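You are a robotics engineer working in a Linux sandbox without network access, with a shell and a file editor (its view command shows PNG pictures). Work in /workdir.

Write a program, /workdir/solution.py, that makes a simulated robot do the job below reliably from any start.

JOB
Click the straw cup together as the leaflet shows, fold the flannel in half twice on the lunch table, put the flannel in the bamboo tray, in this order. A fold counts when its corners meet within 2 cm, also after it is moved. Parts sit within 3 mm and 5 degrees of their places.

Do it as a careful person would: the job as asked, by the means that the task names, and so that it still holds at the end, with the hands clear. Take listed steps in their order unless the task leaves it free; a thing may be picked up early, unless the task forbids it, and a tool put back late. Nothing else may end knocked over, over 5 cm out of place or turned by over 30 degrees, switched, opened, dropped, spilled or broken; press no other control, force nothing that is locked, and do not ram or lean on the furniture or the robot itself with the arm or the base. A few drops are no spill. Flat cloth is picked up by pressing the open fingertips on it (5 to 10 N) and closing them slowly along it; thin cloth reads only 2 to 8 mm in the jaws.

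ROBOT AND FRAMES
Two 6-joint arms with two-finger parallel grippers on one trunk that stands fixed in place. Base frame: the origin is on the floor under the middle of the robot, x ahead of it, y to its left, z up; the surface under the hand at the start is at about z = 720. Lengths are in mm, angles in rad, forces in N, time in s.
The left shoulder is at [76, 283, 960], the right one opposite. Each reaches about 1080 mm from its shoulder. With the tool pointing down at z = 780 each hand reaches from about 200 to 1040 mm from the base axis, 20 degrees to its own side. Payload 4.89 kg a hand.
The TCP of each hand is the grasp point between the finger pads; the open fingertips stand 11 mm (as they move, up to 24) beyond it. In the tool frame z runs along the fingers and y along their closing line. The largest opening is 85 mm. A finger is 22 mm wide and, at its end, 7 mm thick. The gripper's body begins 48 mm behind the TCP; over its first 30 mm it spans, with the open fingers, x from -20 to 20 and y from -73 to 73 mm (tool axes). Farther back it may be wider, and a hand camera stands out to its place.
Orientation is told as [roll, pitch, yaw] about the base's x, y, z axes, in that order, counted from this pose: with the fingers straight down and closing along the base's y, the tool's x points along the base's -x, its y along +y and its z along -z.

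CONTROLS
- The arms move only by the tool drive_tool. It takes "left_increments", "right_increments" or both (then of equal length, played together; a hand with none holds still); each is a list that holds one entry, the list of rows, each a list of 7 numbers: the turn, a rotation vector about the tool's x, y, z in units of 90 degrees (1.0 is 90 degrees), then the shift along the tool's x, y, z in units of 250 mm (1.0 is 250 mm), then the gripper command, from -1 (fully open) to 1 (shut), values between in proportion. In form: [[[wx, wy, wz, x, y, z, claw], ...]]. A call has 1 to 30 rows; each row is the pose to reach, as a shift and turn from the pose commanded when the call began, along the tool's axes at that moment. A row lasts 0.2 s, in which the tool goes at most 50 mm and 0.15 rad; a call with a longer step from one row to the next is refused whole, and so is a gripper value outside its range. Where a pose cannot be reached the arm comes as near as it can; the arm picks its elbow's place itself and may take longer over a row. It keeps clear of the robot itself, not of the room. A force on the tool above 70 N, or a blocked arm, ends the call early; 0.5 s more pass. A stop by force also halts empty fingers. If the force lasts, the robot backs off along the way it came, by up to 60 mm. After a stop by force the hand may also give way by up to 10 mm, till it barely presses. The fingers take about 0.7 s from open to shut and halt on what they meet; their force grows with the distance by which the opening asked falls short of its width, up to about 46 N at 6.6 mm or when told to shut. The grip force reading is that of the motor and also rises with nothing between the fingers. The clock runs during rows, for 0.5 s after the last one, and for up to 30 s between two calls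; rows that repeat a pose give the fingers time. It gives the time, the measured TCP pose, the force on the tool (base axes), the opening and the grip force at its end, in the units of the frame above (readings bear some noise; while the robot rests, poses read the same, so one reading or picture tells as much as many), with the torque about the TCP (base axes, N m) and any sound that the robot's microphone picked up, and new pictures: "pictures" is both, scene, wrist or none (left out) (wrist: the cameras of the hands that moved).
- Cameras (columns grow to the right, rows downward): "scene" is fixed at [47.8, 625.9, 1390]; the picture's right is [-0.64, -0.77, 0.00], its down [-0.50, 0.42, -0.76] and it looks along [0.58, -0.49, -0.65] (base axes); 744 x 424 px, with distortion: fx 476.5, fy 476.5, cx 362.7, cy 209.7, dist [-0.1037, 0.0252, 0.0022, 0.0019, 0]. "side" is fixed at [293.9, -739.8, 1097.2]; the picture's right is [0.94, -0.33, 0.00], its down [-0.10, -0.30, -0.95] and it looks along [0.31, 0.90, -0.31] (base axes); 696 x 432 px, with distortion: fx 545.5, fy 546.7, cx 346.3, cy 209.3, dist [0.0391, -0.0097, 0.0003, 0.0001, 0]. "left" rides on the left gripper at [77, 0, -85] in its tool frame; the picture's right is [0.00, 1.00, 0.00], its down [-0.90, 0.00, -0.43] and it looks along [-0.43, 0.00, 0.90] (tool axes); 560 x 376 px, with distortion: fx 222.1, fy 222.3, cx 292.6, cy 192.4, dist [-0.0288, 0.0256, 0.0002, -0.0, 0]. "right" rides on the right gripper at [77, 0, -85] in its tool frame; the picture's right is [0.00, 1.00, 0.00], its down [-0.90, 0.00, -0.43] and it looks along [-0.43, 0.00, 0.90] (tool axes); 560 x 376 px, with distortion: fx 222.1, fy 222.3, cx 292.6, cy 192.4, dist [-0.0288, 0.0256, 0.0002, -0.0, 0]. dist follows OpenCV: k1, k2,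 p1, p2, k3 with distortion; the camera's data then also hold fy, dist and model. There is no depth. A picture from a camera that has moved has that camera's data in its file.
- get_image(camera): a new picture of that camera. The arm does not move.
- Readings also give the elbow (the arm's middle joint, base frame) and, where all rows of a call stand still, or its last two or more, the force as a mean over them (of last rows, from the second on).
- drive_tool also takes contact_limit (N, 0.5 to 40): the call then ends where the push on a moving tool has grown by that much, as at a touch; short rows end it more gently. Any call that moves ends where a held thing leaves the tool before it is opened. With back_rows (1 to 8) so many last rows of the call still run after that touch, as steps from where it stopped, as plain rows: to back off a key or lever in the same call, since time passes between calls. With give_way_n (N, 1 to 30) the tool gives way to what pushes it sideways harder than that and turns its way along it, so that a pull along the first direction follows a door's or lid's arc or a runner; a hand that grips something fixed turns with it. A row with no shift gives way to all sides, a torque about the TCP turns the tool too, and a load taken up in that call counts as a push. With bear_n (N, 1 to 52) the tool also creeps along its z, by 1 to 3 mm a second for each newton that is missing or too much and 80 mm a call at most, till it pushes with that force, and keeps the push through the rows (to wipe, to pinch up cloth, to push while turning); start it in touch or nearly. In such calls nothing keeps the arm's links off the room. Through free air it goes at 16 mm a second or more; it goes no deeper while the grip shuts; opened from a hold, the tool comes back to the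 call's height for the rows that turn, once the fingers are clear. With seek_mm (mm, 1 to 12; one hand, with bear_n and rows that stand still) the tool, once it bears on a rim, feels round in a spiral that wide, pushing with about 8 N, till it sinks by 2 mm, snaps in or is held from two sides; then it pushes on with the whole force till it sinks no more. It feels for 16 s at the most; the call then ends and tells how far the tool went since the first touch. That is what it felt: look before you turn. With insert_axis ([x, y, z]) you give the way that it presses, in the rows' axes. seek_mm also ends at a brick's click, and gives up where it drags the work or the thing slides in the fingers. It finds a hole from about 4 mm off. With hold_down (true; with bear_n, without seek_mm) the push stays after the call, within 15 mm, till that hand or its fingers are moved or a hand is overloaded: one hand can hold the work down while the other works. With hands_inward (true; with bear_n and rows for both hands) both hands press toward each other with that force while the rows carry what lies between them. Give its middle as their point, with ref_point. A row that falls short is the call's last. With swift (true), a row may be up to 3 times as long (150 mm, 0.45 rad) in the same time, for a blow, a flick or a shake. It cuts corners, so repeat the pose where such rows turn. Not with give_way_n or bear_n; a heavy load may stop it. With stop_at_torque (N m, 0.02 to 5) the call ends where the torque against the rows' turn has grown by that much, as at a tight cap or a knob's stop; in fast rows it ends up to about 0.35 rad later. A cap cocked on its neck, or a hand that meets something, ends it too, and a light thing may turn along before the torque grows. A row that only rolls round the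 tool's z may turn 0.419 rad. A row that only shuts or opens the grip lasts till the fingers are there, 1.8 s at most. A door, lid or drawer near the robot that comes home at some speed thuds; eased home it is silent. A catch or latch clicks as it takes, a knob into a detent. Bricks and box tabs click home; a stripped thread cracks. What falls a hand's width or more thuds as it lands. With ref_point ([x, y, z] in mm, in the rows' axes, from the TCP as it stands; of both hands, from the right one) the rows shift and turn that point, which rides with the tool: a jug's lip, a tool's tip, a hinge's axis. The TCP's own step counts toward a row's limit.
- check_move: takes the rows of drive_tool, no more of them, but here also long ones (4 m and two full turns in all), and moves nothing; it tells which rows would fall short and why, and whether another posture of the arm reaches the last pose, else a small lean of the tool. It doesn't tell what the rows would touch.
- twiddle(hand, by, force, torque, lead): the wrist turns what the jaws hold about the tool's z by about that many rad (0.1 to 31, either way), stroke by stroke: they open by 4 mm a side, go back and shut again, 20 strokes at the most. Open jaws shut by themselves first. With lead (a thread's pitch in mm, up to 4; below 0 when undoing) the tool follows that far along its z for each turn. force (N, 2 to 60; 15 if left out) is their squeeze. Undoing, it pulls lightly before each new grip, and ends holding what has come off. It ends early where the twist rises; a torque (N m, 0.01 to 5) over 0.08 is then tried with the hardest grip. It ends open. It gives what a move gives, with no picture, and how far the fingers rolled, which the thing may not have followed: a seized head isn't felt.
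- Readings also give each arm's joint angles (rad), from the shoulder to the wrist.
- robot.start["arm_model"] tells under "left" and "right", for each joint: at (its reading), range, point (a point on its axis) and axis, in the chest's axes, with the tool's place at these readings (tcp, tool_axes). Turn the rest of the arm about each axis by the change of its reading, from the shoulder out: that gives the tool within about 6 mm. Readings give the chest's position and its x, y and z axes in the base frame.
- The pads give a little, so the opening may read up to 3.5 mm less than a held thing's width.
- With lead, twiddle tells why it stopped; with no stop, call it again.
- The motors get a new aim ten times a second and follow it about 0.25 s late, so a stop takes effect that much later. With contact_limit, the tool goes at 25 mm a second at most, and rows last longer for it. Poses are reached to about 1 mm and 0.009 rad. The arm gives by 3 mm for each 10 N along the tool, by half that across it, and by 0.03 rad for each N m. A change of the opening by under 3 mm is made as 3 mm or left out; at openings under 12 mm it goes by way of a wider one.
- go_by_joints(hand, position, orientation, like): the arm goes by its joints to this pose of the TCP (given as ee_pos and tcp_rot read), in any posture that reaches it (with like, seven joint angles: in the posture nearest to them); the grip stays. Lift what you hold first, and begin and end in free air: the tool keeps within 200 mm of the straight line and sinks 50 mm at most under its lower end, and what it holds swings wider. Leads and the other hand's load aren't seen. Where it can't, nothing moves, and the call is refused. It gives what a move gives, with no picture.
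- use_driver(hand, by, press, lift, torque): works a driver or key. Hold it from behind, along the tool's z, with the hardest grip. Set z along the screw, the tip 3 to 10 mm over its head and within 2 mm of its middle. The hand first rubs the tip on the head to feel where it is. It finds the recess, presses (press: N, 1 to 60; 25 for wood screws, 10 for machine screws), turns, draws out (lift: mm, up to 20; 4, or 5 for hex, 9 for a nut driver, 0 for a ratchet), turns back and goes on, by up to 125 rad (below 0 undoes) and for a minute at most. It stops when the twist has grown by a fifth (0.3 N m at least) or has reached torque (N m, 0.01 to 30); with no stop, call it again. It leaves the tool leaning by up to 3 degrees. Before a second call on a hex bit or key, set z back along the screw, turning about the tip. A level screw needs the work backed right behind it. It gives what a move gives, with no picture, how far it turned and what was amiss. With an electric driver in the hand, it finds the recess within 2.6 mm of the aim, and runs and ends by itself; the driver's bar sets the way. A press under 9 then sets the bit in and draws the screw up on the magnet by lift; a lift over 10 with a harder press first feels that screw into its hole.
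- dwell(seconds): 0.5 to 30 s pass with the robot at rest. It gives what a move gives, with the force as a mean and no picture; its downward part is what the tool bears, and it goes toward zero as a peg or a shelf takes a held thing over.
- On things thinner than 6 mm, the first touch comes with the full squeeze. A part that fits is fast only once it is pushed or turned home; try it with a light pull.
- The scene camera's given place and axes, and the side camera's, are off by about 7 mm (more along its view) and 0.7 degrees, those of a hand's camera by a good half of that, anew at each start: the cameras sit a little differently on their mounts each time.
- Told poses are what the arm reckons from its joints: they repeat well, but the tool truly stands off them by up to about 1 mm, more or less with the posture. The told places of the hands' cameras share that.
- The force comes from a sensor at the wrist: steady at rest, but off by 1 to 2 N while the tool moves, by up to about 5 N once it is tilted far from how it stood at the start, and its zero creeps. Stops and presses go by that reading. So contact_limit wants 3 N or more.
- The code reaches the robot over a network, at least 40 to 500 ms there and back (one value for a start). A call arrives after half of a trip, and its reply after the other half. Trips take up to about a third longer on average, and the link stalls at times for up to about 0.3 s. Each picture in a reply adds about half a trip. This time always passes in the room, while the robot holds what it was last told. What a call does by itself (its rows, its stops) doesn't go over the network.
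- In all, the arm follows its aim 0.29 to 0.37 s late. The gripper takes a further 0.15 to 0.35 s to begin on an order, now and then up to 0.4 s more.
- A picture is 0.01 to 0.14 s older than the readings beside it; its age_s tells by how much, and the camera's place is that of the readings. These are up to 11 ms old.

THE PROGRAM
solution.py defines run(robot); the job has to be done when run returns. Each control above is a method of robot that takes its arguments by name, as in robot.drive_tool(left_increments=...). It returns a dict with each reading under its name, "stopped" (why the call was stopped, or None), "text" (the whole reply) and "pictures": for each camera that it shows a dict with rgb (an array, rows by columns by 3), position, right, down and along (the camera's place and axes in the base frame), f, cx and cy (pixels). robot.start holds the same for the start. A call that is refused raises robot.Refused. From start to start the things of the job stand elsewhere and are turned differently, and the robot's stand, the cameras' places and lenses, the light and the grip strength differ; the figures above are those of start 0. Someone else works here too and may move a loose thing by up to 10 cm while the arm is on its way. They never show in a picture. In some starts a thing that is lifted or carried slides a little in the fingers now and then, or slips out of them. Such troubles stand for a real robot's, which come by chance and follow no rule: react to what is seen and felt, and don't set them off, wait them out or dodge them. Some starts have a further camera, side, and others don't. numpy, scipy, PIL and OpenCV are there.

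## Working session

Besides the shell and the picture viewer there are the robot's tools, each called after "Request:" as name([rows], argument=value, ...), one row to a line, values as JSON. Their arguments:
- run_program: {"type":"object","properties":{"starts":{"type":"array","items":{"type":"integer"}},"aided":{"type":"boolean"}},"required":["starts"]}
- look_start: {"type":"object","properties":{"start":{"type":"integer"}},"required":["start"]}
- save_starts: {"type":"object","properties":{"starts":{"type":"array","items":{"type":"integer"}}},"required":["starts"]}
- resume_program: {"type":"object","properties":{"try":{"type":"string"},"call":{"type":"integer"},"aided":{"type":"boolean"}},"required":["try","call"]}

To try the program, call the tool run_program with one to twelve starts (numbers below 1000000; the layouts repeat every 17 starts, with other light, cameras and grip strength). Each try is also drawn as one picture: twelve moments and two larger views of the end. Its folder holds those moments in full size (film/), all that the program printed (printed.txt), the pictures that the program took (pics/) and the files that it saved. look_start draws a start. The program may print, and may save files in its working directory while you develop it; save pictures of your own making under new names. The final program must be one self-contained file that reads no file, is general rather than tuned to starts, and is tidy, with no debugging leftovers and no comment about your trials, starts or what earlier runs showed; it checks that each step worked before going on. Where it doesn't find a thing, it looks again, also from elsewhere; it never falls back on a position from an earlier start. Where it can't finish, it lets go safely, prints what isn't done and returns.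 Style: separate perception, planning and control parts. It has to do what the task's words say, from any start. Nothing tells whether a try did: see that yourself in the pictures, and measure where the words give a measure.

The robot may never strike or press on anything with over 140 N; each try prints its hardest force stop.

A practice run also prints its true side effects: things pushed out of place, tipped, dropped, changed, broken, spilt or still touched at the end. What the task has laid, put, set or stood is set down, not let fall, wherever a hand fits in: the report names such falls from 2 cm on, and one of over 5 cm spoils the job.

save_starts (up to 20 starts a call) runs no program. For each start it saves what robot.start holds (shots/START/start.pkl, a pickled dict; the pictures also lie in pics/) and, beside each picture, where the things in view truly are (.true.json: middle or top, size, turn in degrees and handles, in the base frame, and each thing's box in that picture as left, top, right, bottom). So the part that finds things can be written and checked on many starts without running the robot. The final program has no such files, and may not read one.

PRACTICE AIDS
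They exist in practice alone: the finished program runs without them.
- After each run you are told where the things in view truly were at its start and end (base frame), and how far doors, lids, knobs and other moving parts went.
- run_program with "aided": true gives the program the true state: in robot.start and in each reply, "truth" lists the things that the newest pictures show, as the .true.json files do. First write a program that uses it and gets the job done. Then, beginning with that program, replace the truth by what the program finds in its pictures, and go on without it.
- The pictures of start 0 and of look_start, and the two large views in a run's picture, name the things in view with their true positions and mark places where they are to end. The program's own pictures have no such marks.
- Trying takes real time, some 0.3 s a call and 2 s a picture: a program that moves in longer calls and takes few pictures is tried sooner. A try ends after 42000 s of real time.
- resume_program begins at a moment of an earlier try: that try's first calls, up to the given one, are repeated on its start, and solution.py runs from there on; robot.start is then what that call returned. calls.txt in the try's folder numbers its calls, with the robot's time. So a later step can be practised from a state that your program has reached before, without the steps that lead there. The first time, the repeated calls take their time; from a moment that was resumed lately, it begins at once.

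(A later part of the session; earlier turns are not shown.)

```bash
cd /workdir; cat src/f_clothplan.py src/i_flannel.py; cat tmp/build.py
```

```text
# ---------------------------------------------------------------------------
# Planning: the flannel
# ---------------------------------------------------------------------------

def fingertips_at(place, axes, gap, side=None):
    """The pose that puts the middle of the fingertips, or the pad of the finger on one side, at a place."""
    if side is not None:
        place = place - axes[:, 1] * np.sign(axes[:, 1] @ side) * gap / 2
    return Way(place - axes[:, 2] * finger_reach(gap), axes)


@dataclass
class Pinch:
    """Open fingers for the cloth: the inner one pins it at a spot, the outer one turns its edge up."""
    spot: np.ndarray
    outward: np.ndarray
    yaw: float
    opening: float
    thickness: float    # by how much the inner finger is likely to stand higher
    lean: float = 30.0  # the most that the wrist leans

    def turned(self, angle):
        return replace(self, outward=turn(Z, angle) @ self.outward, yaw=self.yaw + angle)

    def leaning(self, place, lean, gap):
        """The hand with the inner fingertip at a place and the wrist leaned outward."""
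        return fingertips_at(place, leaned(pointing_down(self.yaw), self.outward, lean), gap, -self.outward)

    def pose(self, inner, outer, gap):
        """The hand with its fingertips at these heights, as far as a moderate lean allows."""
        lean = np.degrees(np.arcsin(np.clip((inner - outer) / (gap + 7), -1, 1))).clip(-self.lean, self.lean)
        return self.leaning(at(self.spot, inner), lean, gap)

    def closing(self, inner, outer):
        """Rows that shut the fingers with their tips kept at these heights.

        They go slowly, so that the inner one stays on its spot however much they lag behind the arm.
        """
        steps = int(self.opening / 3.2)
        asked = np.repeat(np.linspace(self.opening, 0, steps + 1), 2)
        asked[-4:] = 0      # a last short step would be left out
        actual = self.opening * (1 - (np.arange(len(asked)) - 1.5) / (2 * steps))
        return [self.pose(inner, outer, gap)._replace(opening=order)
                for order, gap in zip(asked, actual.clip(min(self.thickness, 11), self.opening))]

    def opening_up(self, inner, outer):
        """Rows that open the fingers with their tips kept at these heights, and lift them."""
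        asked = np.r_[np.linspace(self.thickness + 4, self.opening, 12), self.opening, self.opening]
        return ([self.pose(inner, outer, actual)._replace(opening=order)
                 for order, actual in zip(asked, np.r_[self.thickness, asked])]
                + [self.pose(inner + 60, outer + 60, self.opening)])


def corner_pinch(tips, centre, side, base):
    """Along the diagonal of the right (side -1) or left (1) one of two corners.

    Of the two ways to hold the hand, it takes the one that leaves the corner untwisted when the cloth is laid.
    """
    tip = tips[side > 0]
    inward = unit(tip.inward + unit(centre - tip.place))
    hem_is_far = np.cross(tips[1].place - tips[0].place, centre - tips[0].place)[2] > 0
    yaw = heading(inward) + 90 * side * (1 if hem_is_far else -1)
    if abs(wrap(yaw - heading(tip.place - base))) > 155:
        yaw += 180
    return Pinch(tip.place + CORNER_FLAP * inward, -inward, yaw, CORNER_FLAP + 22, thickness=5)


def laying_ways(scene, y, side):
    """One hand's way to lower the hanging cloth past the table's edge and draw it flat onto the top.

    side is 1 for the left hand and -1 for the right one.
    """
    course = ((-20, 330, 90, 0), (-20, 210, 90, 0), (75, 180, 80, 0), (190, 100, 65, 0),
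              (268, 65, 50, 0), (320, 58, 45, 0), (308, 34, 45, 8))
    return [Way(np.array([scene.edge + ahead, y - side * slack, z]), pointing_down(-side * yaw))
            for ahead, z, yaw, slack in course]


def smoothing_ways(held, side):
    """From the end of the laying: the fingers open, and the inner one strokes the corner out flat."""
    outward = towards(45 * side)
    return ([Way(held.place + (8 + i) * outward, None, 24) for i in range(3)]
            + [Way(held.place + away * outward + up * Z) for away, up in ((20, -2.5), (55, -2.5), (60, 90))])


class Fold:
    """One hand's part in a fold that brings a place on the cloth's edge to a goal.

    The fingers take a flap there, at a slant to the fold's direction. At the goal the rear finger pins the
    cloth while the front one lets the flap drop; then the rear one brushes over it.
    """

    def __init__(self, start, goal, flap, slant, thickness, wanted_yaw, arch):
        outward, self.onward = towards(heading(start - goal) + slant), towards(heading(goal - start) - slant)
        self.pinch = Pinch(start - flap * outward, outward, nearest_yaw(outward, wanted_yaw), flap + 12, thickness, 7)
        self.end = at(goal - flap * self.onward, 3 + 1.5 * thickness)
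        self.flap, self.spin, self.arch = flap, -2 * slant, arch

    def over(self):
        """The arch to just above the goal."""
        pinch, ways = self.pinch, []
        for t, offset in zip(np.linspace(0, 1, 9)[1:], self.arch):
            place = at(pinch.spot + (self.end - pinch.spot) * (1 - np.cos(np.pi * t)) / 2, self.end[2]) + offset
            lean = (1 - t) * pinch.lean - t * PINNING_LEAN
            ways.append(pinch.turned(self.spin * t).leaning(place, lean, pinch.thickness))
        return ways

    def back(self):
        """The arch the other way, to where it began."""
        return self.over()[-2::-1] + [self.pinch.pose(15, 15, self.pinch.thickness)]

    def out(self):
        """Pin, open slowly, brush and rise."""
        gap, wide = self.pinch.thickness, self.flap + 12
        hand, pin = replace(self.pinch.turned(self.spin), outward=self.onward), self.end - gap * self.onward
        asked = np.r_[0, 0, 0, np.arange(gap + 3.5, wide, 3.5), wide, wide]
        lift = np.r_[6, 2, np.zeros(len(asked) - 2)]
        rows = [hand.leaning(pin + z * Z, PINNING_LEAN, max(actual, gap))._replace(opening=order)
                for order, actual, z in zip(asked, np.r_[0, asked], lift)]
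        return rows + [hand.leaning(pin + away * self.flap * self.onward + up * Z, PINNING_LEAN, wide)
                       for away, up in ((0, 11 + 1.2 * gap), (.9, 13 + 1.2 * gap), (.9, 90))]


def aimed(corners, place, aim):
    """A place shifted by an aim: toward the robot and to the left, along the cloth's sides."""
    leftward = unit(corners[0] - corners[1])
    return place + aim[0] * np.cross(Z, leftward) + aim[1] * leftward


def first_fold(corners, side):
    """For the left (side 1) or the right (-1) hand: the far hem goes onto the near one."""
    near, far = (corners[0], corners[3]) if side > 0 else (corners[1], corners[2])
    arch = np.outer(FIRST_ARCH, Z) - side * np.outer(BOW[side], Y)
    return Fold(far, aimed(corners, near, FIRST_FOLD_AIM[side]), FIRST_FLAP, side * 45, 4, -70 * side, arch)


def second_fold(strip):
    """The strip's right end goes onto its left end."""
    corners = [strip.outermost(towards(strip.heading + side * 135), 6) for side in (1, -1)]
    left, right = (aimed(corners, corner, (-SECOND_HOLD, 0)) for corner in corners)
    return Fold(right, aimed(corners, left, SECOND_FOLD_AIM), SECOND_FLAP, 0, 8, 0, np.outer(SECOND_ARCH, Z))


def open_corner(packet, facing):
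    """Tip and outward direction of the packet's corner that faces about this way."""
    outward = towards(facing + wrap(packet.heading + 45 - facing, 90))
    return packet.outermost(outward, 16), outward


def push_to_edge(packet, facing, edge, z):
    """The open fingers push the packet's creased side along an arc, till its corner juts out over the table's edge."""
    tip, outward = open_corner(packet, facing)
    onward, spin = turn(Z, 45) @ outward, wrap(180 - heading(outward))
    behind = packet.centre - (((packet.centre - packet.border) @ onward).max() + 7) * onward
    travel = edge - OVERHANG + distance(tip, packet.centre) - packet.centre[0]
    turns = [turn(Z, spin * t) for t in np.linspace(0, 1, 9)]
    course = np.cumsum([0 * X] + [(a + b) @ onward for a, b in zip(turns, turns[1:])], 0)
    axes = pointing_down(nearest_yaw(np.cross(Z, onward), 0))
    hands = [(behind - 14 * onward, axes)] + [(packet.centre + shift * travel / course[-1, 0]
                                               + spun @ (behind - packet.centre), spun @ axes)
                                              for shift, spun in zip(course, turns)]
    hands.append((hands[-1][0] - 12 * turns[-1] @ onward, hands[-1][1]))
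    return [fingertips_at(at(place, z), axes, WIDE_OPEN)._replace(opening=WIDE_OPEN) for place, axes in hands], spin


def jutting_corner_pinch(packet, lean):
    """The leaning hand gets one finger under the packet's corner and turns it up, then the other one comes down.

    Gives the pinch, the ways to under the corner and the rows from there.
    """
    tip, outward = open_corner(packet, 180)
    yaw, slope = nearest_yaw(outward, 80), np.radians(lean)
    axes = leaned(pointing_down(yaw), outward, lean)

    def lower_finger(inward, z, gap=WIDE_OPEN):
        return fingertips_at(at(tip - inward * outward, z), axes, gap, outward)._replace(opening=gap)

    depth = min(WIDE_OPEN * np.sin(slope) - PACKET_TOP + 3, 26)
    under = depth * np.tan(slope) + 1
    asked = np.r_[np.linspace(WIDE_OPEN, 36, 9), np.linspace(32, 0, 9).repeat(2)]
    rows = [lower_finger(under + 2, 4)] + [lower_finger(under + 12, PACKET_TOP - 4, max(gap, 7))._replace(opening=order)
                                           for order, gap in zip(asked, np.r_[WIDE_OPEN, asked])]
    pinch = Pinch(tip - (under + 18) * outward, outward, yaw, 54, 7, lean)
    return pinch, [lower_finger(-15, 55), lower_finger(-15, -12), lower_finger(under, -depth)], rows


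def beyond_rim(points, tray):
    """How far the outermost of these points lies outside the tray."""
    return np.abs((points - tray.centre) @ turn(Z, tray.heading))[..., :2].max() - TRAY_SIDE / 2


def carry_ways(pinch, packet_centre, tray):
    """The ways that lift the packet by its corner and lay it in the tray, far end first; and the pinch there."""
    def holding(hand, place):
        return hand.leaning(place, hand.lean, hand.thickness)

    spin = 80 + wrap(tray.heading + 45 - 80, 90) - heading(pinch.outward) % 360
    there = pinch.turned(spin)
    there.spot = at(tray.centre, 0) + turn(Z, spin) @ (pinch.spot - packet_centre) - 6 * there.outward
    first = at(pinch.spot - 110 * pinch.outward, CARRYING_HEIGHT)
    last = at(there.spot - 151 * there.outward, CARRYING_HEIGHT)
    return ([holding(pinch, at(pinch.spot - 15 * pinch.outward, PACKET_TOP + 25))]
            + [holding(pinch.turned(spin * t), first + t * (last - first)) for t in np.linspace(0, 1, 9)]
            + [holding(there, at(there.spot, RELEASE))]), there


# ---------------------------------------------------------------------------
# The job: the flannel
# ---------------------------------------------------------------------------

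class FlannelJob:
    """Both hands spread the flannel and fold it once; the left one folds it again and takes it to the tray."""

    def __init__(self, rig, scene):
        self.rig, self.scene, self.left, self.right = rig, scene, rig.left, rig.right
        self.sides = {rig.left: 1, rig.right: -1}
        self.patch = None           # the flannel as last seen
        self.laid = False           # once it has been, its near hem is the one that hung free
        self.floor = {}             # the table's level as each hand's outer finger last felt it
        self.facing = None          # heading from its middle to where its four corners meet, while that is known

    def spot(self, ahead, aside=0.0, z=0.0):
        """A place counted from the table's edge and the middle of the free strip."""
        return np.array([self.scene.edge + ahead, self.scene.cloth_line + aside, z])

    def park(self, arm):
        side = self.sides[arm]
        place = self.spot(200, 308, 250) if arm is self.left else self.spot(170, -452, 260)
        if side * (arm.aim.place[1] - place[1]) < -30 or arm.aim.place[2] < TRAVEL_LEVEL:
            arm.go(*arm.over_to(Way(place, pointing_down(0), WIDE_OPEN)))

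    def look_down(self, arm, place, height):
        self.park(self.right if arm is self.left else self.left)
        return arm.look(*arm.over_to(camera_on(place, height, arm.base), 150))

    def observe(self, arm, near, level=3.0, height=420.0):
        """Find the whole flannel, from above; level is how high its outline lies."""
        for shift in (0, 0, 0, 200 * Y, -400 * Y):
            patch = find_flannel(self.look_down(arm, near + shift, height), self.scene.edge, level)
            if patch and patch.whole:
                self.patch = patch
                return patch
            near, height = patch.centre if patch else near + shift, min(height + 35, 470)
        raise Trouble('the flannel is not to be seen as a whole')

    def feel_heights(self, arm, pinch):
        """Touch down with one fingertip after the other; gives the heights of the inner and the outer one."""
        def touch(inner, outer):
            start = replace(pinch, lean=30).pose(inner, outer, pinch.opening)
            arm.go(start._replace(opening=pinch.opening), step=10)
            if not arm.touch(start.place - 35 * Z, 3.5, step=3):
                raise Trouble('the fingers met nothing where the flannel should be')
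            return np.array([inner, outer]) + arm.tcp[2] - start.place[2]

        inner, _ = touch(pinch.thickness + 14, 22)
        _, outer = touch(inner + 14, min(inner - pinch.thickness, 5) + 6)
        return inner, outer

    def find_footing(self, arm, pinch, steps):
        """Feel the heights; where the outer finger lands on the board or on the cloth, step off it."""
        inner, outer = self.feel_heights(arm, pinch)
        for _ in range(steps):
            if outer > self.floor.get(arm, .7) + 1.1:
                arm.shift(15 * Z)
                if self.scene.inset(pinch.spot + (pinch.opening + 7) * pinch.outward)[0] > -15:
                    pinch.opening -= 6
                else:
                    pinch.spot = pinch.spot + 7 * pinch.outward
                inner, outer = self.feel_heights(arm, pinch)
        if outer > (2.5 if steps else BOARD_THICKNESS + 3):
            raise Trouble('the outer finger does not get down to the table')
        if steps:
            self.floor[arm] = outer
        return inner, outer

    def pinch(self, pinches, force=10.0, steps=2):
        """Set the open fingers on the cloth and close them along it; gives the height of the cloth's top."""
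        drive = self.rig.drive
        drive({arm: arm.over_to(p.pose(p.thickness + 30, 38, p.opening)._replace(opening=p.opening), 130)
               for arm, p in pinches.items()})
        heights = {arm: self.find_footing(arm, p, steps) for arm, p in pinches.items()}
        drive({arm: pinches[arm].closing(inner - GIVE * force - .7, outer - GIVE * force)
               for arm, (inner, outer) in heights.items()}, hold=1, lenient=True)
        drive({arm: [Way(arm.aim.place + 15 * Z)] for arm in pinches}, step=10)
        self.check_hold(*pinches)
        return max(inner for inner, _ in heights.values())

    @staticmethod
    def hold(*arms):
        return min(arm.gap for arm in arms) > .6

    def check_hold(self, *arms):
        if not self.hold(*arms):
            raise Trouble('the flannel is not between the fingers')

    def slide(self, arm, start, goal, spin=0.0):
        """Push the cloth over the table under the open fingertips."""
        arm.go(*arm.over_to(Way(at(start, 75), pointing_down(70), WIDE_OPEN)))
        if not arm.touch(at(start, 8), 4):
            raise Trouble('the fingers met nothing where the flannel should be')
        z = arm.tcp[2] - 1.5
        arm.go(Way(at(start, z)), Way(at(goal, z), pointing_down(70 + spin)), Way(at(goal, z + 4)), step=20)
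        arm.shift(50 * Z)

    def corners_to_lift(self):
        """Two neighbouring corners, the right one first, after bringing them within reach of both hands."""
        tray = self.find_tray() if self.laid else None
        self.observe(self.left, self.patch.centre if self.patch else self.spot(250, 128))
        goal = self.spot(180, -27)
        for remaining in (3, 2, 1, 0):
            pairs = self.patch.corner_pairs(-X if self.laid else X)
            if not pairs:
                raise Trouble('the flannel shows no two corners')
            right, left = sorted(pairs[0], key=lambda tip: tip.place[1])
            askew = heading(left.place - right.place) - 90
            crowding = max(0, FINGER_ROOM - beyond_rim(left.place, tray)) if tray else 0
            if not remaining or abs(askew) < 50 and distance(self.patch.centre, goal) < 90 and not crowding:
                return right, left
            if abs(askew) < 50 and crowding:
                self.slide(self.left, self.patch.centre, self.patch.centre - (crowding + 12) * Y)
            else:
                self.slide(self.left, self.patch.centre, goal, np.clip(-askew, -45, 45))
            self.observe(self.left, goal + 25 * X, height=380)

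    def lay_out(self):
        """Lift the flannel by two corners, let it hang out and draw it flat onto the table."""
        drive = self.rig.drive
        tips = self.corners_to_lift()
        self.park(self.left)
        for arm in (self.right, self.left):
            self.pinch({arm: corner_pinch(tips, self.patch.centre, self.sides[arm], arm.base)}, 9, steps=0)
        drive({arm: [Way(at(arm.aim.place, 160), pointing_down(arm.yaw)),
                     Way(self.spot(155, side * 95, 350), pointing_down(-70 * side))]
               for arm, side in self.sides.items()}, step=35)
        drive({arm: [Way(self.spot(155, side * 165, 350))] for arm, side in self.sides.items()},
              step=3, contact_limit=3)
        self.check_hold(*self.sides)
        drive({arm: laying_ways(self.scene, arm.tcp[1] - 3 * side, side) for arm, side in self.sides.items()}, step=28)
        drive({arm: smoothing_ways(arm.aim, side) for arm, side in self.sides.items()}, step=20)
        self.laid = True

    def lies_neatly(self, folds):
        """Look whether the flannel lies as it should after so many folds."""
        ahead, aside, level, height = ((225, -12, 3, 420), (95, 110, 5, 330), (105, 105, 12, 300))[folds]
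        return self.observe(self.right, self.spot(ahead, aside), level, height).is_neat(folds)

    def keep_to_the_strip(self):
        """Draw a flat flannel that has come to lie near the board or the tray back to the middle."""
        astray = self.scene.cloth_line - self.patch.centre[1]
        if abs(astray) > ASTRAY:
            start = self.patch.centre + np.sign(astray) * .4 * CLOTH_SIDE * Y
            self.slide(self.right, start, start + astray * Y)
            if not self.lies_neatly(0):
                raise Trouble('the flannel does not lie flat')

    def turn_over(self, folds):
        """Carry out the hands' parts in a fold."""
        self.pinch({arm: fold.pinch for arm, fold in folds.items()}, 11)
        self.rig.drive({arm: fold.over() for arm, fold in folds.items()}, step=20)
        if not self.hold(*folds):
            self.rig.drive({arm: fold.back() for arm, fold in folds.items()}, step=20)
        self.check_hold(*folds)
        self.rig.drive({arm: fold.out() for arm, fold in folds.items()}, step=20)

    def fold_once(self):
        """Carry the far hem over onto the near one."""
        self.keep_to_the_strip()
        self.turn_over({arm: first_fold(self.patch.corners(), side) for arm, side in self.sides.items()})

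    def fold_again(self):
        """Carry the strip's right end over onto its left end."""
        self.park(self.right)
        self.turn_over({self.left: second_fold(self.patch)})

    def fold(self):
        """Lay out, fold and fold again; a look after each step tells whether to go on, repeat it or begin anew."""
        steps, done = (self.lay_out, self.fold_once, self.fold_again), 0
        for _ in range(9):
            with suppress(Trouble):
                persist(self.rig, steps[done], 1)
            done = next((count for count in (done + 1, done) if count and self.lies_neatly(count - 1)), 0)
            if done == len(steps):
                self.facing = 135.0
                return
        raise Trouble('it does not come to lie neatly')

    def find_tray(self):
        near = self.spot(235, 338, TRAY_RIM)
        for shift, height in ((0, 400), (-60 * X, 440), (80 * Y + 60 * X, 440)):
            view = self.look_down(self.left, near + shift, height)
            tray = find_rectangle([view], (TRAY_SIDE,) * 2, near, 180)
            if tray:
                return tray
        raise Trouble('the tray is nowhere to be seen')

    def look_at_packet(self, arm, near, spin=0.0):
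        """Find the packet; where it juts out over the table's edge, its outline from before fills in the rest."""
        known, seen = self.patch, self.observe(arm, near, 12, 300)
        on_table = seen.border[:, 0] > self.scene.edge + BRINK + 3
        if seen.is_neat(2) and not on_table.all():
            self.patch = known.moved_onto(seen.border[on_table], spin)
        return self.patch

    def bring_to_edge(self):
        """Push the packet till the corner where the flannel's four corners meet juts out over the table's edge."""
        arm, edge = self.right, self.scene.edge
        self.park(self.left)
        for _ in range(3):
            if self.patch.border[:, 0].min() < edge - OVERHANG + 8:
                return
            ways, spin = push_to_edge(self.patch, self.facing, edge, self.floor.get(arm, 0) + 2.5)
            arm.go(*arm.over_to(ways[0]._replace(place=ways[0].place + 40 * Z), 130))
            arm.go(*ways, step=8)
            arm.shift(60 * Z)
            self.facing = 180.0
            if not self.look_at_packet(arm, at((edge + 60, self.patch.centre[1] - 30), 0), spin).is_neat(2):
                raise Trouble('the flannel has come apart')
        raise Trouble("the flannel does not come to the table's edge")

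    def carry_to_tray(self):
        """Take the packet by all four corners, so that they cannot shift, and lay it in the tray; gives the tray."""
        arm = self.left
        self.bring_to_edge()
        tray = self.find_tray()
        plans = (jutting_corner_pinch(self.patch, lean) for lean in CARRYING_LEANS)
        pinch, approach, closing = next((plan for plan in plans if arm.can_reach(*plan[1])), (None,) * 3)
        if not pinch:
            raise Trouble('the left hand does not reach the flannel')
        arm.go(*arm.over_to(approach[0], 130))
        arm.go(*approach[1:], step=10)
        arm.go(*closing, step=6, hold=1)
        self.check_hold(arm)
        ways, there = carry_ways(pinch, self.patch.centre, tray)
        self.facing = None
        arm.go(*ways, step=20)
        self.check_hold(arm)
        arm.go(*there.opening_up(RELEASE, TRAY_FLOOR + 6), step=20)
        return self.find_tray()

    def recover_packet(self):
        """After a failed carry: a packet that has fallen or come apart is folded anew, unless it is on the tray."""
        tray, packet = self.find_tray(), self.look_at_packet(self.left, self.patch.centre)
        if beyond_rim(packet.centre, tray) < 0:
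            raise Trouble('the flannel has fallen onto the tray')
        if self.facing is None or not packet.is_neat(2):
            self.fold()

    def put_in_tray(self):
        tray = persist(self.rig, self.carry_to_tray, 3, self.recover_packet)
        packet = self.observe(self.left, tray.centre, 12, 300)
        if beyond_rim(packet.border, tray) > 15:
            raise Trouble('the flannel does not lie within the rim')
        if not packet.is_neat(2):
            raise Trouble('the flannel has come apart on the way')


import glob,sys
src=''.join(open(f).read() for f in sorted(glob.glob('/workdir/src/[a-y]_*.py')))
for extra in sys.argv[1:]: src+=open(f'/workdir/tmp/{extra}.py').read()
open('/workdir/solution.py','w').write(src); compile(src,'solution.py','exec'); print(len(src.split('\n')),'lines')
```

```bash
cd /workdir; cat tmp/dbg.py tmp/loop.py tmp/drop.py tmp/cuponly.py tmp/ed.py; cat tmp/sum.sh; cat tmp/low.py; cat tmp/held.py; cp -r src src_058
```

```text
# ======== debugging tail ========
import time as _time, builtins as _b, traceback as _tb
np.set_printoptions(precision=1, suppress=True, linewidth=250)
_T = {}; _T0 = _time.time(); _RIG = []
_TN = dict(holder='holder', liner='liner', band='band', lid='lid', straw='blue', mouthpiece='mouth', cover='green')
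def log(*a):
    with open('log.txt', 'a') as f: _b.print(*a, file=f)
def _truth(n):
    return next((t for k, t in _T.items() if n in k), None)
def _l(v, d=1): return np.round(np.asarray(v, float), d).tolist()
def _fmt(x):
    if isinstance(x, Kind): return x.name
    if isinstance(x, Body):
        t = _truth(_TN[x.kind.name]); s = f'{x.kind.name} mid {_l(x.middle)} ax {_l(x.axis, 3)}'
        if t and np.linalg.norm(x.foot) > 250:
            s += f" ERR {_l(x.point(36 if x.kind is HOLDER else x.kind.height / 2) - np.array(t['centre']) + 720 * Z)} tilt {x.tilt:.0f}/{t['tilt']}"
        return s
    if isinstance(x, Way): return f'Way({_l(x.place)} yaw {attitude(x.axes, 0)[1]:.0f} lean {angle_between(-Z, x.axes[:, 2]):.0f})'
    if isinstance(x, Patch): return f'Patch(whole {x.whole} area {x.area / 292 ** 2:.3f} c {_l(x.centre[:2], 0)} hd {x.heading:.1f} sides {_l(x.sides(), 0)} rag {x.raggedness():.0f} corners {_l(x.corners()[:, :2], 0)} tips {_l([x.outermost(towards(x.heading + a), 6)[:2] for a in (135, -135, -45, 45)])})'
    if isinstance(x, Rectangle): return f'Rect({_l(x.centre)} {x.heading})'
    if isinstance(x, Tip): return f'Tip({_l(x.place[:2], 0)} {heading(x.inward):.0f} f{x.fault:.0f})'
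    if isinstance(x, (tuple, list)): return '(' + ', '.join(_fmt(y) for y in x) + ')'
    if isinstance(x, np.ndarray): return str(_l(x))
    if isinstance(x, float): return f'{x:.2f}'
    if isinstance(x, Arm): return x.side
    if isinstance(x, (int, bool, str, type(None), np.bool_)): return str(x)
    return '.'
def _cloth(tag):
    t = _truth('flannel')
    if t:
        C = np.array(t['own_corners']); log(f'   CLOTH {tag}', _l(C - 720 * Z, 0), 'open', t['lies_open'], 'top', t['top_z'] - 720, 'c', t['centre'][:2], 'max', round(max(distance(a, b) for a in C for b in C)))
def _trace(owner, name, after=None):
    f = owner[name] if isinstance(owner, dict) else getattr(owner, name)
    def g(*a, **k):
        if not isinstance(owner, dict): log(f'>> {name}', *(_fmt(x) for x in a[1:]))
        try: r = f(*a, **k)
        except Trouble as e:
            log(f'!! {name}: {e}'); raise
        if r is not None or isinstance(owner, dict): log(f'<< {name}', _fmt(a[0]) if isinstance(owner, dict) else '', _fmt(r))
        if after: after(a, r)
        return r
    if isinstance(owner, dict): owner[name] = g
    else: setattr(owner, name, g)
_play = Rig._play
def _play2(s, poses, lenient, **o):
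    r = _play(s, poses, lenient, **o); R = s.readings
    for t in R.get('truth', []): _T[t['name']] = t
    extra = ' | '.join(l for l in R['text'].split('\n') if not any(k in l.split(':')[0] for k in ('time_s', 'ee_pos', 'tcp_rot', 'contact_force', 'mean force', 'ft_torque', 'finger_gap', 'grip_force', 'joint angles', 'elbow', 'joints allow', 'chest', 'stops so far', 'stopped')))
    for a, w in poses.items():
        log(f"   {R['time_s']} {a.side[0]} n{len(w)} {_l(w[-1].place)} > {_l(a.tcp)} y{a.yaw:.0f} l{angle_between(-Z, a.tool_axes[:, 2]):.0f} F{_l(a.force)} g{a.gap}/{R[a.side + '_grip_force']}", *o.values(), str(r or '')[:75], extra)
    return r
Rig._play = _play2
def _parts(a, r):
    for n, k in _TN.items():
        t = _truth(k)
        if t: log('   TRUE', n, _l(np.array(t['centre']) - 720 * Z, 0), t['yaw'], t['tilt'], _l(np.array(t['foot_top_z']) - 720, 0))
def _one(a, r):
    k = a[1].kind if isinstance(a[1], Body) else a[1]; arm = a[0].arm
    if isinstance(r, Body): log('   HELD', _fmt(r.carried(arm.tcp, arm.tool_axes)))
    else: log('   SEEN', _fmt(a[0].scene.bodies[k]))
def _surveyed(a, r):
    s = a[0].scene; t = _truth('lunch'); log('   EDGE', s.edge, t and s.edge - t['top'][0], 'board', _fmt(s.board), _truth('board') and _truth('board')['centre'], 'mount', _l(a[0].arm.camera.mount * [1, 1, 1, 57, 57, 57], 2), 'table', a[0].rig.table_height)
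    for b in s.bodies.values(): log('   SEEN', _fmt(b))
_ag = agreement
def _ag2(b, views, lowest=None):
    import sys
    r = _ag(b, views, lowest)
    if sys._getframe(1).f_code.co_name in ('sight_cup', 'is_still_there'): log(f'   AGREE {r:.2f}', _fmt(b))
    return r
agreement = _ag2
for _n in ('search', 'search_seated', 'find_flannel', 'find_rectangle'): _trace(globals(), _n)
_trace(Lookout, 'survey', _surveyed); _trace(Lookout, 'take_stock', _surveyed); _trace(CupJob, 'bring_over_cup', _one); _trace(CupJob, 'assemble', _parts); _trace(Lookout, 'sight_cup', _one); _trace(CupJob, 'aim_straw', _one)
for _n in ('look_closely', 'search_widely'): _trace(Lookout, _n)
for _n in ('reach_for', 'move_holder', 'pick_up', 'lower_into_cup', 'press_from_above', 'add', 'take_back', 'lay_aside'): _trace(CupJob, _n)
for _n in ('let_go', 'feel_for_hole', 'tap_for_hole', 'press'): _trace(Arm, _n)
_trace(FlannelJob, 'observe', lambda a, r: _cloth('seen'))
for _n in ('corners_to_lift', 'lay_out', 'keep_to_the_strip', 'lies_neatly', 'slide', 'carry_to_tray', 'fold_once', 'fold_again', 'put_in_tray', 'feel_heights', 'pinch'): _trace(FlannelJob, _n)
_trace(FlannelJob, 'find_tray', lambda a, r: log('   TRUE tray', _truth('bamboo') and (_truth('bamboo')['centre'], _truth('bamboo')['yaw'] % 90)))
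_run = run
def run(robot):
    for t in robot.start.get('truth', []): _T[t['name']] = t
    try: _MAIN(robot)
    except Exception: log(_tb.format_exc()); raise
    finally: log('REAL', round(_time.time() - _T0))
_MAIN = _run
# practice: drop the straw several times
_run2 = _MAIN; _NEXT = []
def _MAIN(robot):
    global _rng
    h = int(abs(robot.start['left_ee_pos'][0] * 10 + robot.start['pictures']['right']['f'] * 100)); _rng = np.random.default_rng(h)
    _run2(robot)
def _drop(s, kind, f, home):
    arm = s.arm; level = 261; goal = s.scene.cup + 77 * X
    arm.go(Way(at(arm.aim.place, level)), step=30)
    arm.go(Way(at(home + f * (goal - home), level), pointing_down(0)), step=30)
    arm.go(Way(opening=kind.opening), lenient=True); arm.go(Way(), hold=3, lenient=True); log('DROPPED', kind.name, f)
def _assemble(s):
    arm, scene = s.arm, s.scene
    for kind in PARTS[:3]: persist(s.rig, partial(s.add, kind), 6, s.lookout.take_stock)
    home = scene.bodies[STRAW].foot
    s.pick_up(STRAW); del scene.bodies[STRAW]
    for i in range(3):
        _drop(s, STRAW, _rng.uniform(.1, 1), home); arm.let_go(); s.lookout.take_stock()
        persist(s.rig, partial(s.add, STRAW), 5, s.lookout.take_stock)
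        s.lookout.check_cup(STRAW); t = _truth('blue'); log('RESULT', t['centre'], t['tilt'])
        if i == 2: break
        arm.go(*arm.over_to(Way(at(scene.cup, 200), pointing_down(0), 38)))
        arm.go(Way(at(scene.cup, 118.5 + finger_reach(16))), step=15); arm.go(Way(opening=0), hold=1, lenient=True)
        scene.lose(STRAW)
CupJob.assemble = _assemble
FlannelJob.fold = lambda s: None
FlannelJob.put_in_tray = lambda s: None
_bring = CupJob.bring_over_cup; _run2 = _MAIN; _DROPS = []
def _MAIN(robot):
    global _rng
    h = int(abs(robot.start['left_ee_pos'][0] * 10 + robot.start['pictures']['right']['f'] * 100)); _rng = np.random.default_rng(h)
    _DROPS.extend(_rng.choice([LINER, LID, STRAW, STRAW, STRAW, MOUTHPIECE, COVER, COVER, BAND], _NDROP, replace=False)); log('DROPS', _fmt(_DROPS))
    _run2(robot)
def _bring2(s, held):
    if held.kind in _DROPS:
        _DROPS.remove(held.kind); arm = s.arm; f = _rng.uniform(0, 1)
        level = s.scene.cup_top + 18 + held.foot[2] + 10; goal = s.scene.cup + 77 * X
        arm.go(Way(at(arm.aim.place, max(level, arm.aim.place[2] + 60))), step=30)
        arm.go(Way(at(arm.aim.place + f * (goal - arm.aim.place), arm.aim.place[2])), Way(opening=held.kind.opening), step=30, lenient=True)
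        arm.go(Way(), hold=3, lenient=True); log('DROPPED', held.kind.name, f)
        raise Trouble('test drop')
    return _bring(s, held)
CupJob.bring_over_cup = _bring2
_NDROP = 1
FlannelJob.fold = lambda s: None
FlannelJob.put_in_tray = lambda s: None
def sub(f,a,b,n=1):
    f='/workdir/'+f; s=open(f).read(); assert s.count(a)>=1,(f,a); assert n is None or s.count(a)==n,(f,a,s.count(a)); open(f,'w').write(s.replace(a,b))
def cut(f,a,b,new):
    f='/workdir/'+f; s=open(f).read(); i=s.index(a); j=s.index(b,i+1) if b else len(s); open(f,'w').write(s[:i]+new+s[j:])
#!/bin/bash
# summary of a batch's cup logs
for d in /workdir/runs/$1_start*; do echo "== $(basename $d) $(grep -h '^DROPS\|^REAL' $d/log.txt | tr '\n' ' ') $(grep -h EDGE $d/log.txt | head -1 | sed 's/.*mount/mount/')"
python3 - $d/log.txt <<'P'
import sys,re
L=open(sys.argv[1]).read().split('\n'); out=[]; last=None
for i,l in enumerate(L):
    if l.startswith('>> add'): out.append('|'+l[7:])
    elif l.startswith('!!'):
        m=l.split(': ',1)[1]
        if m!=last: out.append(f'[{i+1}:{m.replace("a move was stopped: stopped in ","").replace("(right hand): the ","")[:46]}]')
        last=m; continue
    elif l.startswith('DROPPED'): out.append('DROP')
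    elif l.startswith('>> take_stock'): out.append('stock')
    elif l.startswith('>> feel'): out.append('seek')
    elif ' 3.5 stopped' in l and out and 'straw' in [o[1:] for o in out if o[0]=='|'][-1:]: out.append('tap')
    elif l.startswith('>> lay_out'): break
    elif l.startswith('>> lay_aside'): out.append('aside')
    elif l.startswith('>> press_from'): out.append('top')
    elif l.startswith('<< lower_into_cup  False'): out.append('rim')
    elif l.startswith('   AGREE') and float(l.split()[1])<.45: out.append(f'ag{l.split()[1]}{l.split()[2][:2]}')
    elif l.startswith('<< look_closely'):
        m=re.search(r'ERR \[(.*)\] tilt (\d+)/(\d+)',l)
        if m:
            e=[float(x) for x in m[1].split(',')]
            if max(map(abs,e))>2.6 or abs(int(m[2])-int(m[3]))>5: out.append(f'ERR{i+1}{e}t{m[2]}/{m[3]}')
            elif int(m[3])>5: out.append(f't{m[3]}')
    elif 'Traceback' in l: out.append('CRASH')
    if 'heard' in l: out.append(l.split('heard: ')[-1][:5])
    if l.startswith('>>'): last=None
print('  ',' '.join(out))
P
done
import re,glob,sys,numpy as np,collections
SEAT=dict(liner=8,band=46,lid=89,straw=17,mouthpiece=131,cover=101);H=dict(liner=90,band=14,lid=28,straw=124,mouthpiece=30,cover=68)
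D=collections.defaultdict(list)
for f in sorted(sum((glob.glob(f'runs/{p}_*/log.txt') for p in sys.argv[1:]),[])):
    L=open(f).read().split('\n')
    for i,l in enumerate(L):
        m=re.match(r'>> lower_into_cup (\w+) mid (\[.*?\]) ax (\[.*?\])',l)
        if m: k=m[1]; mid=np.array(eval(m[2])); ax=np.array(eval(m[3])); i0=i
        if l.startswith('<< lower_into_cup'):
            seg=L[i0:i]; z=[re.search(r'> \[.*?, .*?, (.*?)\] y',x) for x in seg]; z=[float(x[1]) for x in z if x][-1]
            foot=z+mid@ax-H[k]/2
            feel=sum('>> feel' in x for x in seg); taps=sum(' 3.5 ' in x for x in seg)
            D[k+(' side' if ax[2]>-.8 else '')].append(f"{'' if 'True' in l else 'NO'}{foot-SEAT[k]:.0f}{'f' if feel else ''}{'t%d'%taps if taps else ''}")
for k,v in D.items(): print(k,' '.join(v))
import re,glob,sys,numpy as np,collections
np.set_printoptions(precision=1,suppress=True,linewidth=200)
D=collections.defaultdict(list)
for f in sorted(sum((glob.glob(f'runs/{p}_*/log.txt') for p in sys.argv[1:]),[])):
    L=open(f).read().split('\n'); prior=None
    for i,l in enumerate(L):
        m=re.match(r'>> bring_over_cup (\w+) mid (\[.*?\]) ax (\[.*?\])',l)
        if m: prior=(np.array(eval(m[2])),np.array(eval(m[3])))
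        m=re.match(r'<< bring_over_cup  (\w+) mid (\[.*?\]) ax (\[.*?\])',l)
        if m:
            h=re.search(r'ERR (\[.*?\]) tilt (\d+)/(\d+)',L[i+1])
            if not h: continue
            y=[re.search(r' y(-?\d+) l(\d+)',x) for x in L[i-8:i]]; y=[x for x in y if x][-1]
            yaw=np.radians(int(y[1])); e=np.array(eval(h[1]))
            if int(y[2])>20: continue
            R=np.array([[np.cos(yaw),-np.sin(yaw),0],[np.sin(yaw),np.cos(yaw),0],[0,0,1]])@np.diag([-1,1,-1])
            et=e@R; ch=np.array(eval(m[2]))-prior[0]
            D[m[1]].append((f.split('/')[1],et,et-ch,np.degrees(np.array(eval(m[3]))-prior[1])[:2],int(h[3])))
for k,v in D.items():
    F=np.array([x[1] for x in v]);P=np.array([x[2] for x in v])
    print(k,len(v),'fit mean',F.mean(0),'sd',F.std(0),'| prior mean',P.mean(0),'sd',P.std(0))
    for x in v:
        if max(abs(x[1][:2]).max(),abs(x[2][:2]).max())>1.7 or abs(x[2][2])>3: print('    ',*x)
```

```bash
cd /workdir; ls runs/058_start447 runs/058_start447/pics | head -50; tail -40 runs/058_start447/log.txt; tail -30 runs/058_start452/log.txt
```

```text
runs/058_start447:
calls.txt
film
film.png
log.txt
pics
printed.txt
solution.py

runs/058_start447/pics:
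000_left.json
000_left.png
000_right.json
000_right.png
000_scene.json
000_scene.png
000_side.json
000_side.png
002_right.json
002_right.png
003_right.json
003_right.png
008_right.json
008_right.png
010_right.json
010_right.png
011_right.json
011_right.png
013_right.json
013_right.png
015_right.json
015_right.png
016_right.json
016_right.png
020_right.json
020_right.png
027_right.json
027_right.png
029_right.json
029_right.png
030_right.json
030_right.png
031_right.json
031_right.png
033_right.json
033_right.png
034_right.json
034_right.png
038_right.json
038_right.png
   591.3 r n6 [516.5, -484.1, 170.9] > [517.2, -484.1, 170.4] y-80 l0 F[-0.4, -0.7, -0.3] g60.1/0.0 wrist  
   593.4 r n6 [550.1, -432.5, 170.9] > [550.3, -432.2, 170.7] y-80 l0 F[-1.0, -0.3, -0.2] g60.1/0.1 wrist  
<< search straw None
>> take_stock
   596.9 r n9 [649.7, -319.1, 245.0] > [650.2, -319.0, 244.3] y-79 l0 F[-0.2, -0.7, 0.0] g84.8/0.1 wrist  
   601.0 r n16 [663.5, -298.4, 245.0] > [663.8, -297.9, 244.7] y11 l0 F[-1.0, -0.5, -0.6] g84.8/0.2 wrist  
   605.0 r n16 [642.7, -284.6, 245.0] > [643.3, -284.8, 244.6] y101 l0 F[-1.0, -0.5, 0.0] g84.8/0.1 wrist  
<< search_seated lid lid mid [548.0, -422.3, 103.0] ax [0.0, 0.0, 1.0] ERR [-0.0, 0.7, 0.0] tilt 0/0
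<< search straw None
<< search mouthpiece mouthpiece mid [645.4, -248.2, 22.0] ax [0.005, 0.01, 1.0] ERR [0.4, 0.8, -1.0] tilt 1/0
<< search cover cover mid [645.8, -318.7, 40.9] ax [-0.001, 0.001, 1.0] ERR [0.8, 0.3, -1.1] tilt 0/0
<< find_rectangle (., ., .) Rect([695.8, -241.2, 8.0] 177.5)
   EDGE 447.0 -403.0 board Rect([695.8, -241.2, 8.0] 177.5) [696.0, -243.0, 742.0] mount [0.76, 2.37, -6.32, 0.49, -0.16, -0.07] table 720.0
   SEEN holder mid [548.0, -422.3, 23.0] ax [0.0, 0.0, 1.0] ERR [-0.0, -0.3, 0.0] tilt 0/0
   SEEN mouthpiece mid [645.4, -248.2, 22.0] ax [0.005, 0.01, 1.0] ERR [0.4, 0.8, -1.0] tilt 1/0
   SEEN cover mid [645.8, -318.7, 40.9] ax [-0.001, 0.001, 1.0] ERR [0.8, 0.3, -1.1] tilt 0/0
   SEEN liner mid [548.0, -422.3, 53.0] ax [0.0, 0.0, 1.0] ERR [-0.0, 0.7, 0.0] tilt 0/0
   SEEN band mid [548.0, -422.3, 53.0] ax [0.0, 0.0, 1.0] ERR [-0.0, -0.3, 0.0] tilt 0/0
   SEEN lid mid [548.0, -422.3, 103.0] ax [0.0, 0.0, 1.0] ERR [-0.0, 0.7, 0.0] tilt 0/0
>> search_widely straw
   613.7 r n18 [600.0, -210.0, 335.0] > [600.4, -209.7, 334.4] y-0 l0 F[-0.6, -0.2, -0.3] g84.8/0.0 wrist  
<< search straw None
   616.4 r n8 [600.0, -210.0, 335.0] > [600.1, -209.9, 334.4] y-0 l25 F[0.0, -0.7, -0.6] g84.8/0.1 wrist  
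<< search straw None
   619.6 r n11 [520.0, -480.0, 335.0] > [519.7, -479.6, 334.6] y0 l15 F[0.2, -0.3, -0.5] g84.8/0.1 wrist  
<< search straw None
   623.5 r n14 [650.0, -50.0, 335.0] > [649.7, -50.3, 334.8] y30 l10 F[-0.1, -0.1, 0.2] g84.8/0.0 wrist  
<< search straw None
   627.7 r n17 [600.0, -350.0, 335.0] > [599.9, -349.8, 334.2] y-70 l10 F[0.1, -0.4, -0.4] g84.8/0.1 wrist  
<< search straw None
!! search_widely: the straw is nowhere to be seen
!! look_closely: the straw is nowhere to be seen
!! reach_for: the straw is nowhere to be seen
!! pick_up: the straw is nowhere to be seen
!! add: the straw is nowhere to be seen
>> let_go
>> let_go
>> let_go
>> let_go
REAL 895
   327.5 r n1 [643.2, -337.8, 245.0] > [643.5, -338.1, 244.6] y96 l0 F[0.5, -0.1, 0.3] g85.2/0.2  
>> sight_cup holder . 24
   330.6 r n10 [537.8, -398.9, 114.0] > [537.8, -398.2, 113.9] y96 l0 F[0.3, -0.3, 0.5] g85.2/0.1 wrist  
   AGREE 0.93 holder mid [545.7, -475.0, 24.0] ax [0.008, -0.008, 1.0] ERR [-0.2, 0.9, 1.0] tilt 1/0
<< sight_cup  .
   SEEN holder mid [545.5, -474.8, 23.0] ax [0.0, 0.0, 1.0] ERR [-0.5, 1.2, 0.0] tilt 0/0
>> pick_up liner
>> reach_for liner
>> look_closely liner
>> search_widely liner
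   335.7 r n19 [600.0, -210.0, 335.0] > [599.9, -210.0, 335.1] y-0 l0 F[-0.2, -0.1, 0.0] g85.2/0.0 wrist  
<< search liner None
   339.1 r n8 [600.0, -210.0, 335.0] > [599.9, -209.9, 335.4] y-0 l25 F[-0.2, -0.5, -0.1] g85.2/0.1 wrist  
<< search liner None
   342.9 r n11 [520.0, -480.0, 335.0] > [518.9, -479.5, 334.1] y0 l15 F[0.6, -0.2, -0.1] g85.2/0.1 wrist  
<< search liner None
   347.3 r n14 [650.0, -50.0, 335.0] > [650.2, -49.9, 334.8] y30 l10 F[0.3, 0.3, 0.0] g85.2/0.0 wrist  
<< search liner None
   352.3 r n17 [600.0, -350.0, 335.0] > [599.5, -350.4, 334.7] y-70 l10 F[0.3, -0.4, -0.1] g85.2/0.1 wrist  
<< search liner None
!! search_widely: the liner is nowhere to be seen
!! look_closely: the liner is nowhere to be seen
!! reach_for: the liner is nowhere to be seen
!! pick_up: the liner is nowhere to be seen
!! add: the liner is nowhere to be seen
>> let_go
>> let_go
>> let_go
>> let_go
REAL 494
```

```bash
cd /workdir; grep -n "add liner" -A62 runs/058_start451/log.txt | cut -c1-220 | sed -n 18,75p; cat tmp/inhand.py; python3 tmp/low.py 052 053 054 058
```

```text
83->> sight_cup holder . 85.90
84-   108.1 r n23 [574.3, -588.3, 175.9] > [573.8, -589.0, 175.9] y-15 l0 F[-0.1, 0.8, 0.1] g60.1/43.6 wrist  
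85-   AGREE 0.94 holder mid [499.7, -568.1, 23.0] ax [0.0, 0.0, 1.0] ERR [-0.3, 0.9, 0.0] tilt 0/0
86-<< sight_cup  .
87-   SEEN holder mid [499.7, -568.1, 23.0] ax [0.0, 0.0, 1.0] ERR [-0.3, 0.9, 0.0] tilt 0/0
88-<< bring_over_cup  liner mid [3.5, 0.3, 38.7] ax [-0.032, 0.007, -0.999]
89-   HELD liner mid [570.8, -587.8, 137.1] ax [0.026, -0.002, 1.0] ERR [-3.2, 1.2, 2.1] tilt 1/1
90->> lower_into_cup liner mid [3.5, 0.3, 38.7] ax [-0.032, 0.007, -0.999]
91-   110.2 r n5 [501.7, -569.2, 171.8] > [501.3, -569.8, 171.8] y-15 l2 F[0.4, 0.6, 0.6] g60.1/43.4  
92-   112.6 r n8 [501.7, -569.2, 133.8] > [501.2, -569.7, 134.1] y-15 l2 F[-0.7, 0.8, 0.9] g60.1/43.4 5  
93-   113.8 r n2 [502.2, -569.1, 133.8] > [502.1, -569.0, 133.9] y-15 l2 F[-1.0, 0.4, 0.2] g60.1/43.5  
94-   114.9 r n2 [501.8, -569.8, 133.8] > [501.4, -570.0, 133.7] y-15 l2 F[-0.6, -0.2, -0.1] g60.1/43.6  
95-   116.1 r n2 [502.1, -569.4, 133.8] > [501.4, -570.0, 133.6] y-15 l2 F[-0.2, 0.3, 0.3] g60.1/43.2  
96-   117.6 r n14 [502.1, -569.4, 79.8] > [501.4, -569.8, 129.7] y-15 l2 F[-0.2, 0.2, 1.6] g60.1/43.7 9 stopped in row 4 (right hand): the force on the tool changed by as much as  
97->> feel_for_hole
98-   122.0 r n3 [501.4, -569.8, 129.7] > [495.6, -567.7, 119.6] y-15 l1 F[-1.8, 1.9, 4.5] g59.5/42.9 12 4 [0.030995035071904136, -0.011993946602191222, 0.9994475739356193] stopped in row 3 (right hand): it sank and bear
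99-   123.0 r n1 [495.6, -567.7, 121.0] > [495.5, -567.7, 119.8] y-15 l1 F[-1.1, 1.3, 1.9] g59.5/43.1  
100-   124.2 r n10 [495.5, -567.7, 79.8] > [495.6, -567.8, 119.9] y-15 l1 F[-0.5, 1.4, 2.5] g59.5/43.1 9 stopped in row 3 (right hand): the force on the tool changed by as much as  
101-<< lower_into_cup  True
102->> press 22.00 0.10 .
103-   125.4 r n2 [495.6, -567.8, 117.3] > [495.4, -567.8, 119.8] y-15 l1 F[-1.4, 1.0, 6.1] g59.5/42.7  
104-   126.8 r n3 [495.6, -567.8, 113.8] > [495.0, -567.7, 119.2] y-15 l2 F[-3.3, 2.2, 16.4] g59.5/43.4  
105-   128.0 r n2 [495.6, -567.8, 112.1] > [495.3, -567.7, 119.3] y-15 l1 F[-6.8, 2.5, 19.8] g59.5/42.7  
106-   129.1 r n2 [495.6, -567.8, 111.4] > [495.2, -567.8, 119.1] y-15 l1 F[-6.7, 4.6, 21.5] g59.5/43.3  
107-   130.1 r n1 [495.6, -567.8, 117.9] > [495.4, -567.9, 119.1] y-15 l1 F[-1.4, 1.2, 5.9] g59.5/42.6  
108-   131.1 r n1 [495.6, -567.8, 119.6] > [495.9, -567.3, 119.6] y-15 l1 F[-0.6, -0.8, 1.7] g59.5/42.7  
109-   132.7 r n2 [495.6, -567.8, 119.6] > [495.9, -567.3, 119.6] y-15 l1 F[0.6, 0.3, 0.6] g82.5/0.0  
110-   134.1 r n3 [494.9, -568.3, 158.6] > [495.4, -568.3, 158.4] y-15 l1 F[0.2, 0.6, 0.1] g82.5/0.2  
111->> add band
112->> pick_up band
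113->> reach_for band
114->> look_closely band
115-   137.2 r n11 [742.5, -420.8, 174.0] > [742.9, -420.8, 174.2] y-50 l0 F[0.0, 0.7, 1.0] g85.2/0.0 wrist  
116-   139.3 r n6 [678.1, -474.8, 174.0] > [678.1, -474.5, 174.1] y-50 l0 F[0.1, 0.4, 0.5] g85.2/0.0 wrist  
117-   141.4 r n6 [681.4, -413.3, 174.0] > [681.0, -413.4, 174.5] y-50 l0 F[0.0, -0.4, 0.6] g85.2/0.0 wrist  
118-<< search band band mid [681.0, -412.8, 16.3] ax [0.013, -0.01, 1.0] ERR [-0.0, 1.2, 1.3] tilt 1/0
119-<< look_closely  band mid [681.1, -413.1, 15.0] ax [0.0, 0.0, 1.0] ERR [0.1, 0.9, 0.0] tilt 0/0
120-   143.4 r n3 [681.1, -413.1, 174.0] > [680.9, -413.4, 174.6] y-50 l0 F[0.0, -0.2, 0.4] g85.2/0.1  
121-   150.2 r n30 [681.1, -413.1, 27.9] > [681.4, -412.8, 27.7] y-50 l0 F[-0.6, 0.5, 0.9] g85.2/0.0 6  
122-   151.6 r n3 [681.1, -413.1, 27.9] > [681.5, -412.8, 27.9] y-50 l0 F[-0.4, 0.6, 0.9] g85.2/0.1 wrist  
123-   AGREE 0.99 band mid [681.8, -413.6, 15.0] ax [-0.005, 0.017, 1.0] ERR [0.8, 0.4, 0.0] tilt 1/0
124-<< reach_for  (band mid [681.1, -413.1, 15.0] ax [0.0, 0.0, 1.0] ERR [0.1, 0.9, 0.0] tilt 0/0, Way([681.1, -413.1, 27.9] yaw -50 lean 0))
125-   154.1 r n2 [681.1, -413.1, 27.9] > [681.4, -412.8, 28.1] y-50 l0 F[-0.2, 0.5, 1.3] g65.1/44.2  
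126-<< pick_up  (band mid [0.0, 0.0, 13.1] ax [-0.002, 0.0, -1.0], Way([681.1, -413.1, 27.9] yaw -50 lean 0))
127->> bring_over_cup band mid [0.0, 0.0, 13.1] ax [-0.002, 0.0, -1.0]
128->> sight_cup liner . 20.10
# rebuild the views at which fit_in_hand ran, from logs and pictures
import re,glob,sys,json,pickle,numpy as np,cv2
sys.path.insert(0,'/workdir')
from solution import *
M=np.array([[0,1,0],[-.9027,0,-.4302],[-.4302,0,.9027]]).T
K={k.name:k for k in PARTS}
def view(f,cam,gap,table=720):
    j=json.load(open(f[:-4]+'.json')); j['rgb']=cv2.imread(f)[...,::-1]
    A=np.column_stack([j['right'],j['down'],j['along']])@M.T; u,_,vt=np.linalg.svd(A); A=u@vt
    tcp=np.array(j['position'])-table*Z-A@CAMERA_PLACE
    return View(j,cam,table,tcp,A,gap)
def cases(pats,names=('bring_over_cup',)):
    for d in sorted(sum((glob.glob(f'/workdir/runs/{p}') for p in pats),[])):
        pics=sorted(glob.glob(d+'/pics/*_right.png'))[1:]
        if not pics: continue
        L=open(d+'/log.txt').read().split('\n'); cam=Camera(); n=-1; view(pics[0],cam,85)
        for i,l in enumerate(L):
            if re.match(r'   [\d.]+ r n',l) and ' wrist ' in l: n+=1; gap=float(re.search(r' g([\d.]+)/',l)[1])
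            m=re.search(r'mount (\[.*?\]) table ([\d.]+)',l)
            if m: cam.mount=np.array(eval(m[1]))/[1,1,1,57,57,57]; table=float(m[2])
            for nm in names:
                m=re.match(r'>> %s (\w+) mid (\[.*?\]) ax (\[.*?\])'%nm,l)
                if m:
                    k=K[m[1]]; ax=unit(eval(m[3])); held=Body(k,np.array(eval(m[2]))-ax*k.height/2,ax)
                if l.startswith('<< '+nm):
                    h=re.search(r'mid (\[.*?\]) ax .*ERR (\[.*?\]) tilt (\d+)/(\d+)',L[i+1])
                    if h:
                        v=view(pics[n],cam,gap,table); true=(np.array(eval(h[1]))-np.array(eval(h[2]))-v.tcp)@v.tool_axes
                        yield d[-8:]+' '+nm[:3]+' '+pics[n][-13:-10],held,v,true,int(h[4])
liner -0 1 1 1 -1 1 0 0 28f 0 0
band -2 1 0 0 -0 -2f -4 0 38f 0 0
lid 1 0 1 0f 2 1 1 -1f 1 0f
straw side NO100t19 -1t3 -1t1 NO100t19 NO99t19 NO99t19 NO100t19 NO99t19 NO99t19 -1t3 NO100t19 NO99t19 -1t1 0t1 -1t1 -0t1 -0t2 1t16 2t1 -2t1 NO84t11 -0t3 0t1 -1t6 NO99t19 -2t1 -2t1 NO98t19 -0t1 1t16 0t1 1t16 NO100t19 -1t1 NO100t19 -2t1 -0t1
straw -1t1 -1t1
```

```bash
cd /workdir; python3 tmp/held.py 052 053 054 058 2>/dev/null | head -50; ls runs/05[2-8]_*/pics -d | wc -l
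```

```text
liner 11 fit mean [ 0.4  0.4 -1.4] sd [1.3 0.4 0.4] | prior mean [-0.5  0.  -0.1] sd [0.7 0.2 0.4]
     058_start451 [ 3.4  0.3 -2.1] [0.  0.  0.1] [-1.7  0.4] 1
     058_start453 [ 2.1 -0.4 -2. ] [ 0.4 -0.4 -0.1] [ 0.1 -0.1] 0
band 11 fit mean [-0.2  0.3  0. ] sd [0.8 0.5 1.8] | prior mean [ 0.3 -0.2  0.6] sd [0.5 0.4 2. ]
     058_start447 [-1.6  0.7  5.4] [-0.4  0.5  7. ] [-2.   0.1] 1
lid 10 fit mean [-0.   0.2 -0.7] sd [1.  0.5 0.3] | prior mean [-0.  -0.  -0.2] sd [0.8 0.5 0.3]
     058_start454 [ 1.7 -0.6 -0.7] [ 1.2 -0.9  0.1] [-2.2  0.1] 0
straw 2 fit mean [-1.3  1.   1.3] sd [0.5 0.1 0.1] | prior mean [-1.   0.6  0.1] sd [0.7 0.3 0. ]
     058_start442 [-1.8  1.1  1.2] [-1.7  0.3  0.1] [ 0.1 -0.4] 1
63
```

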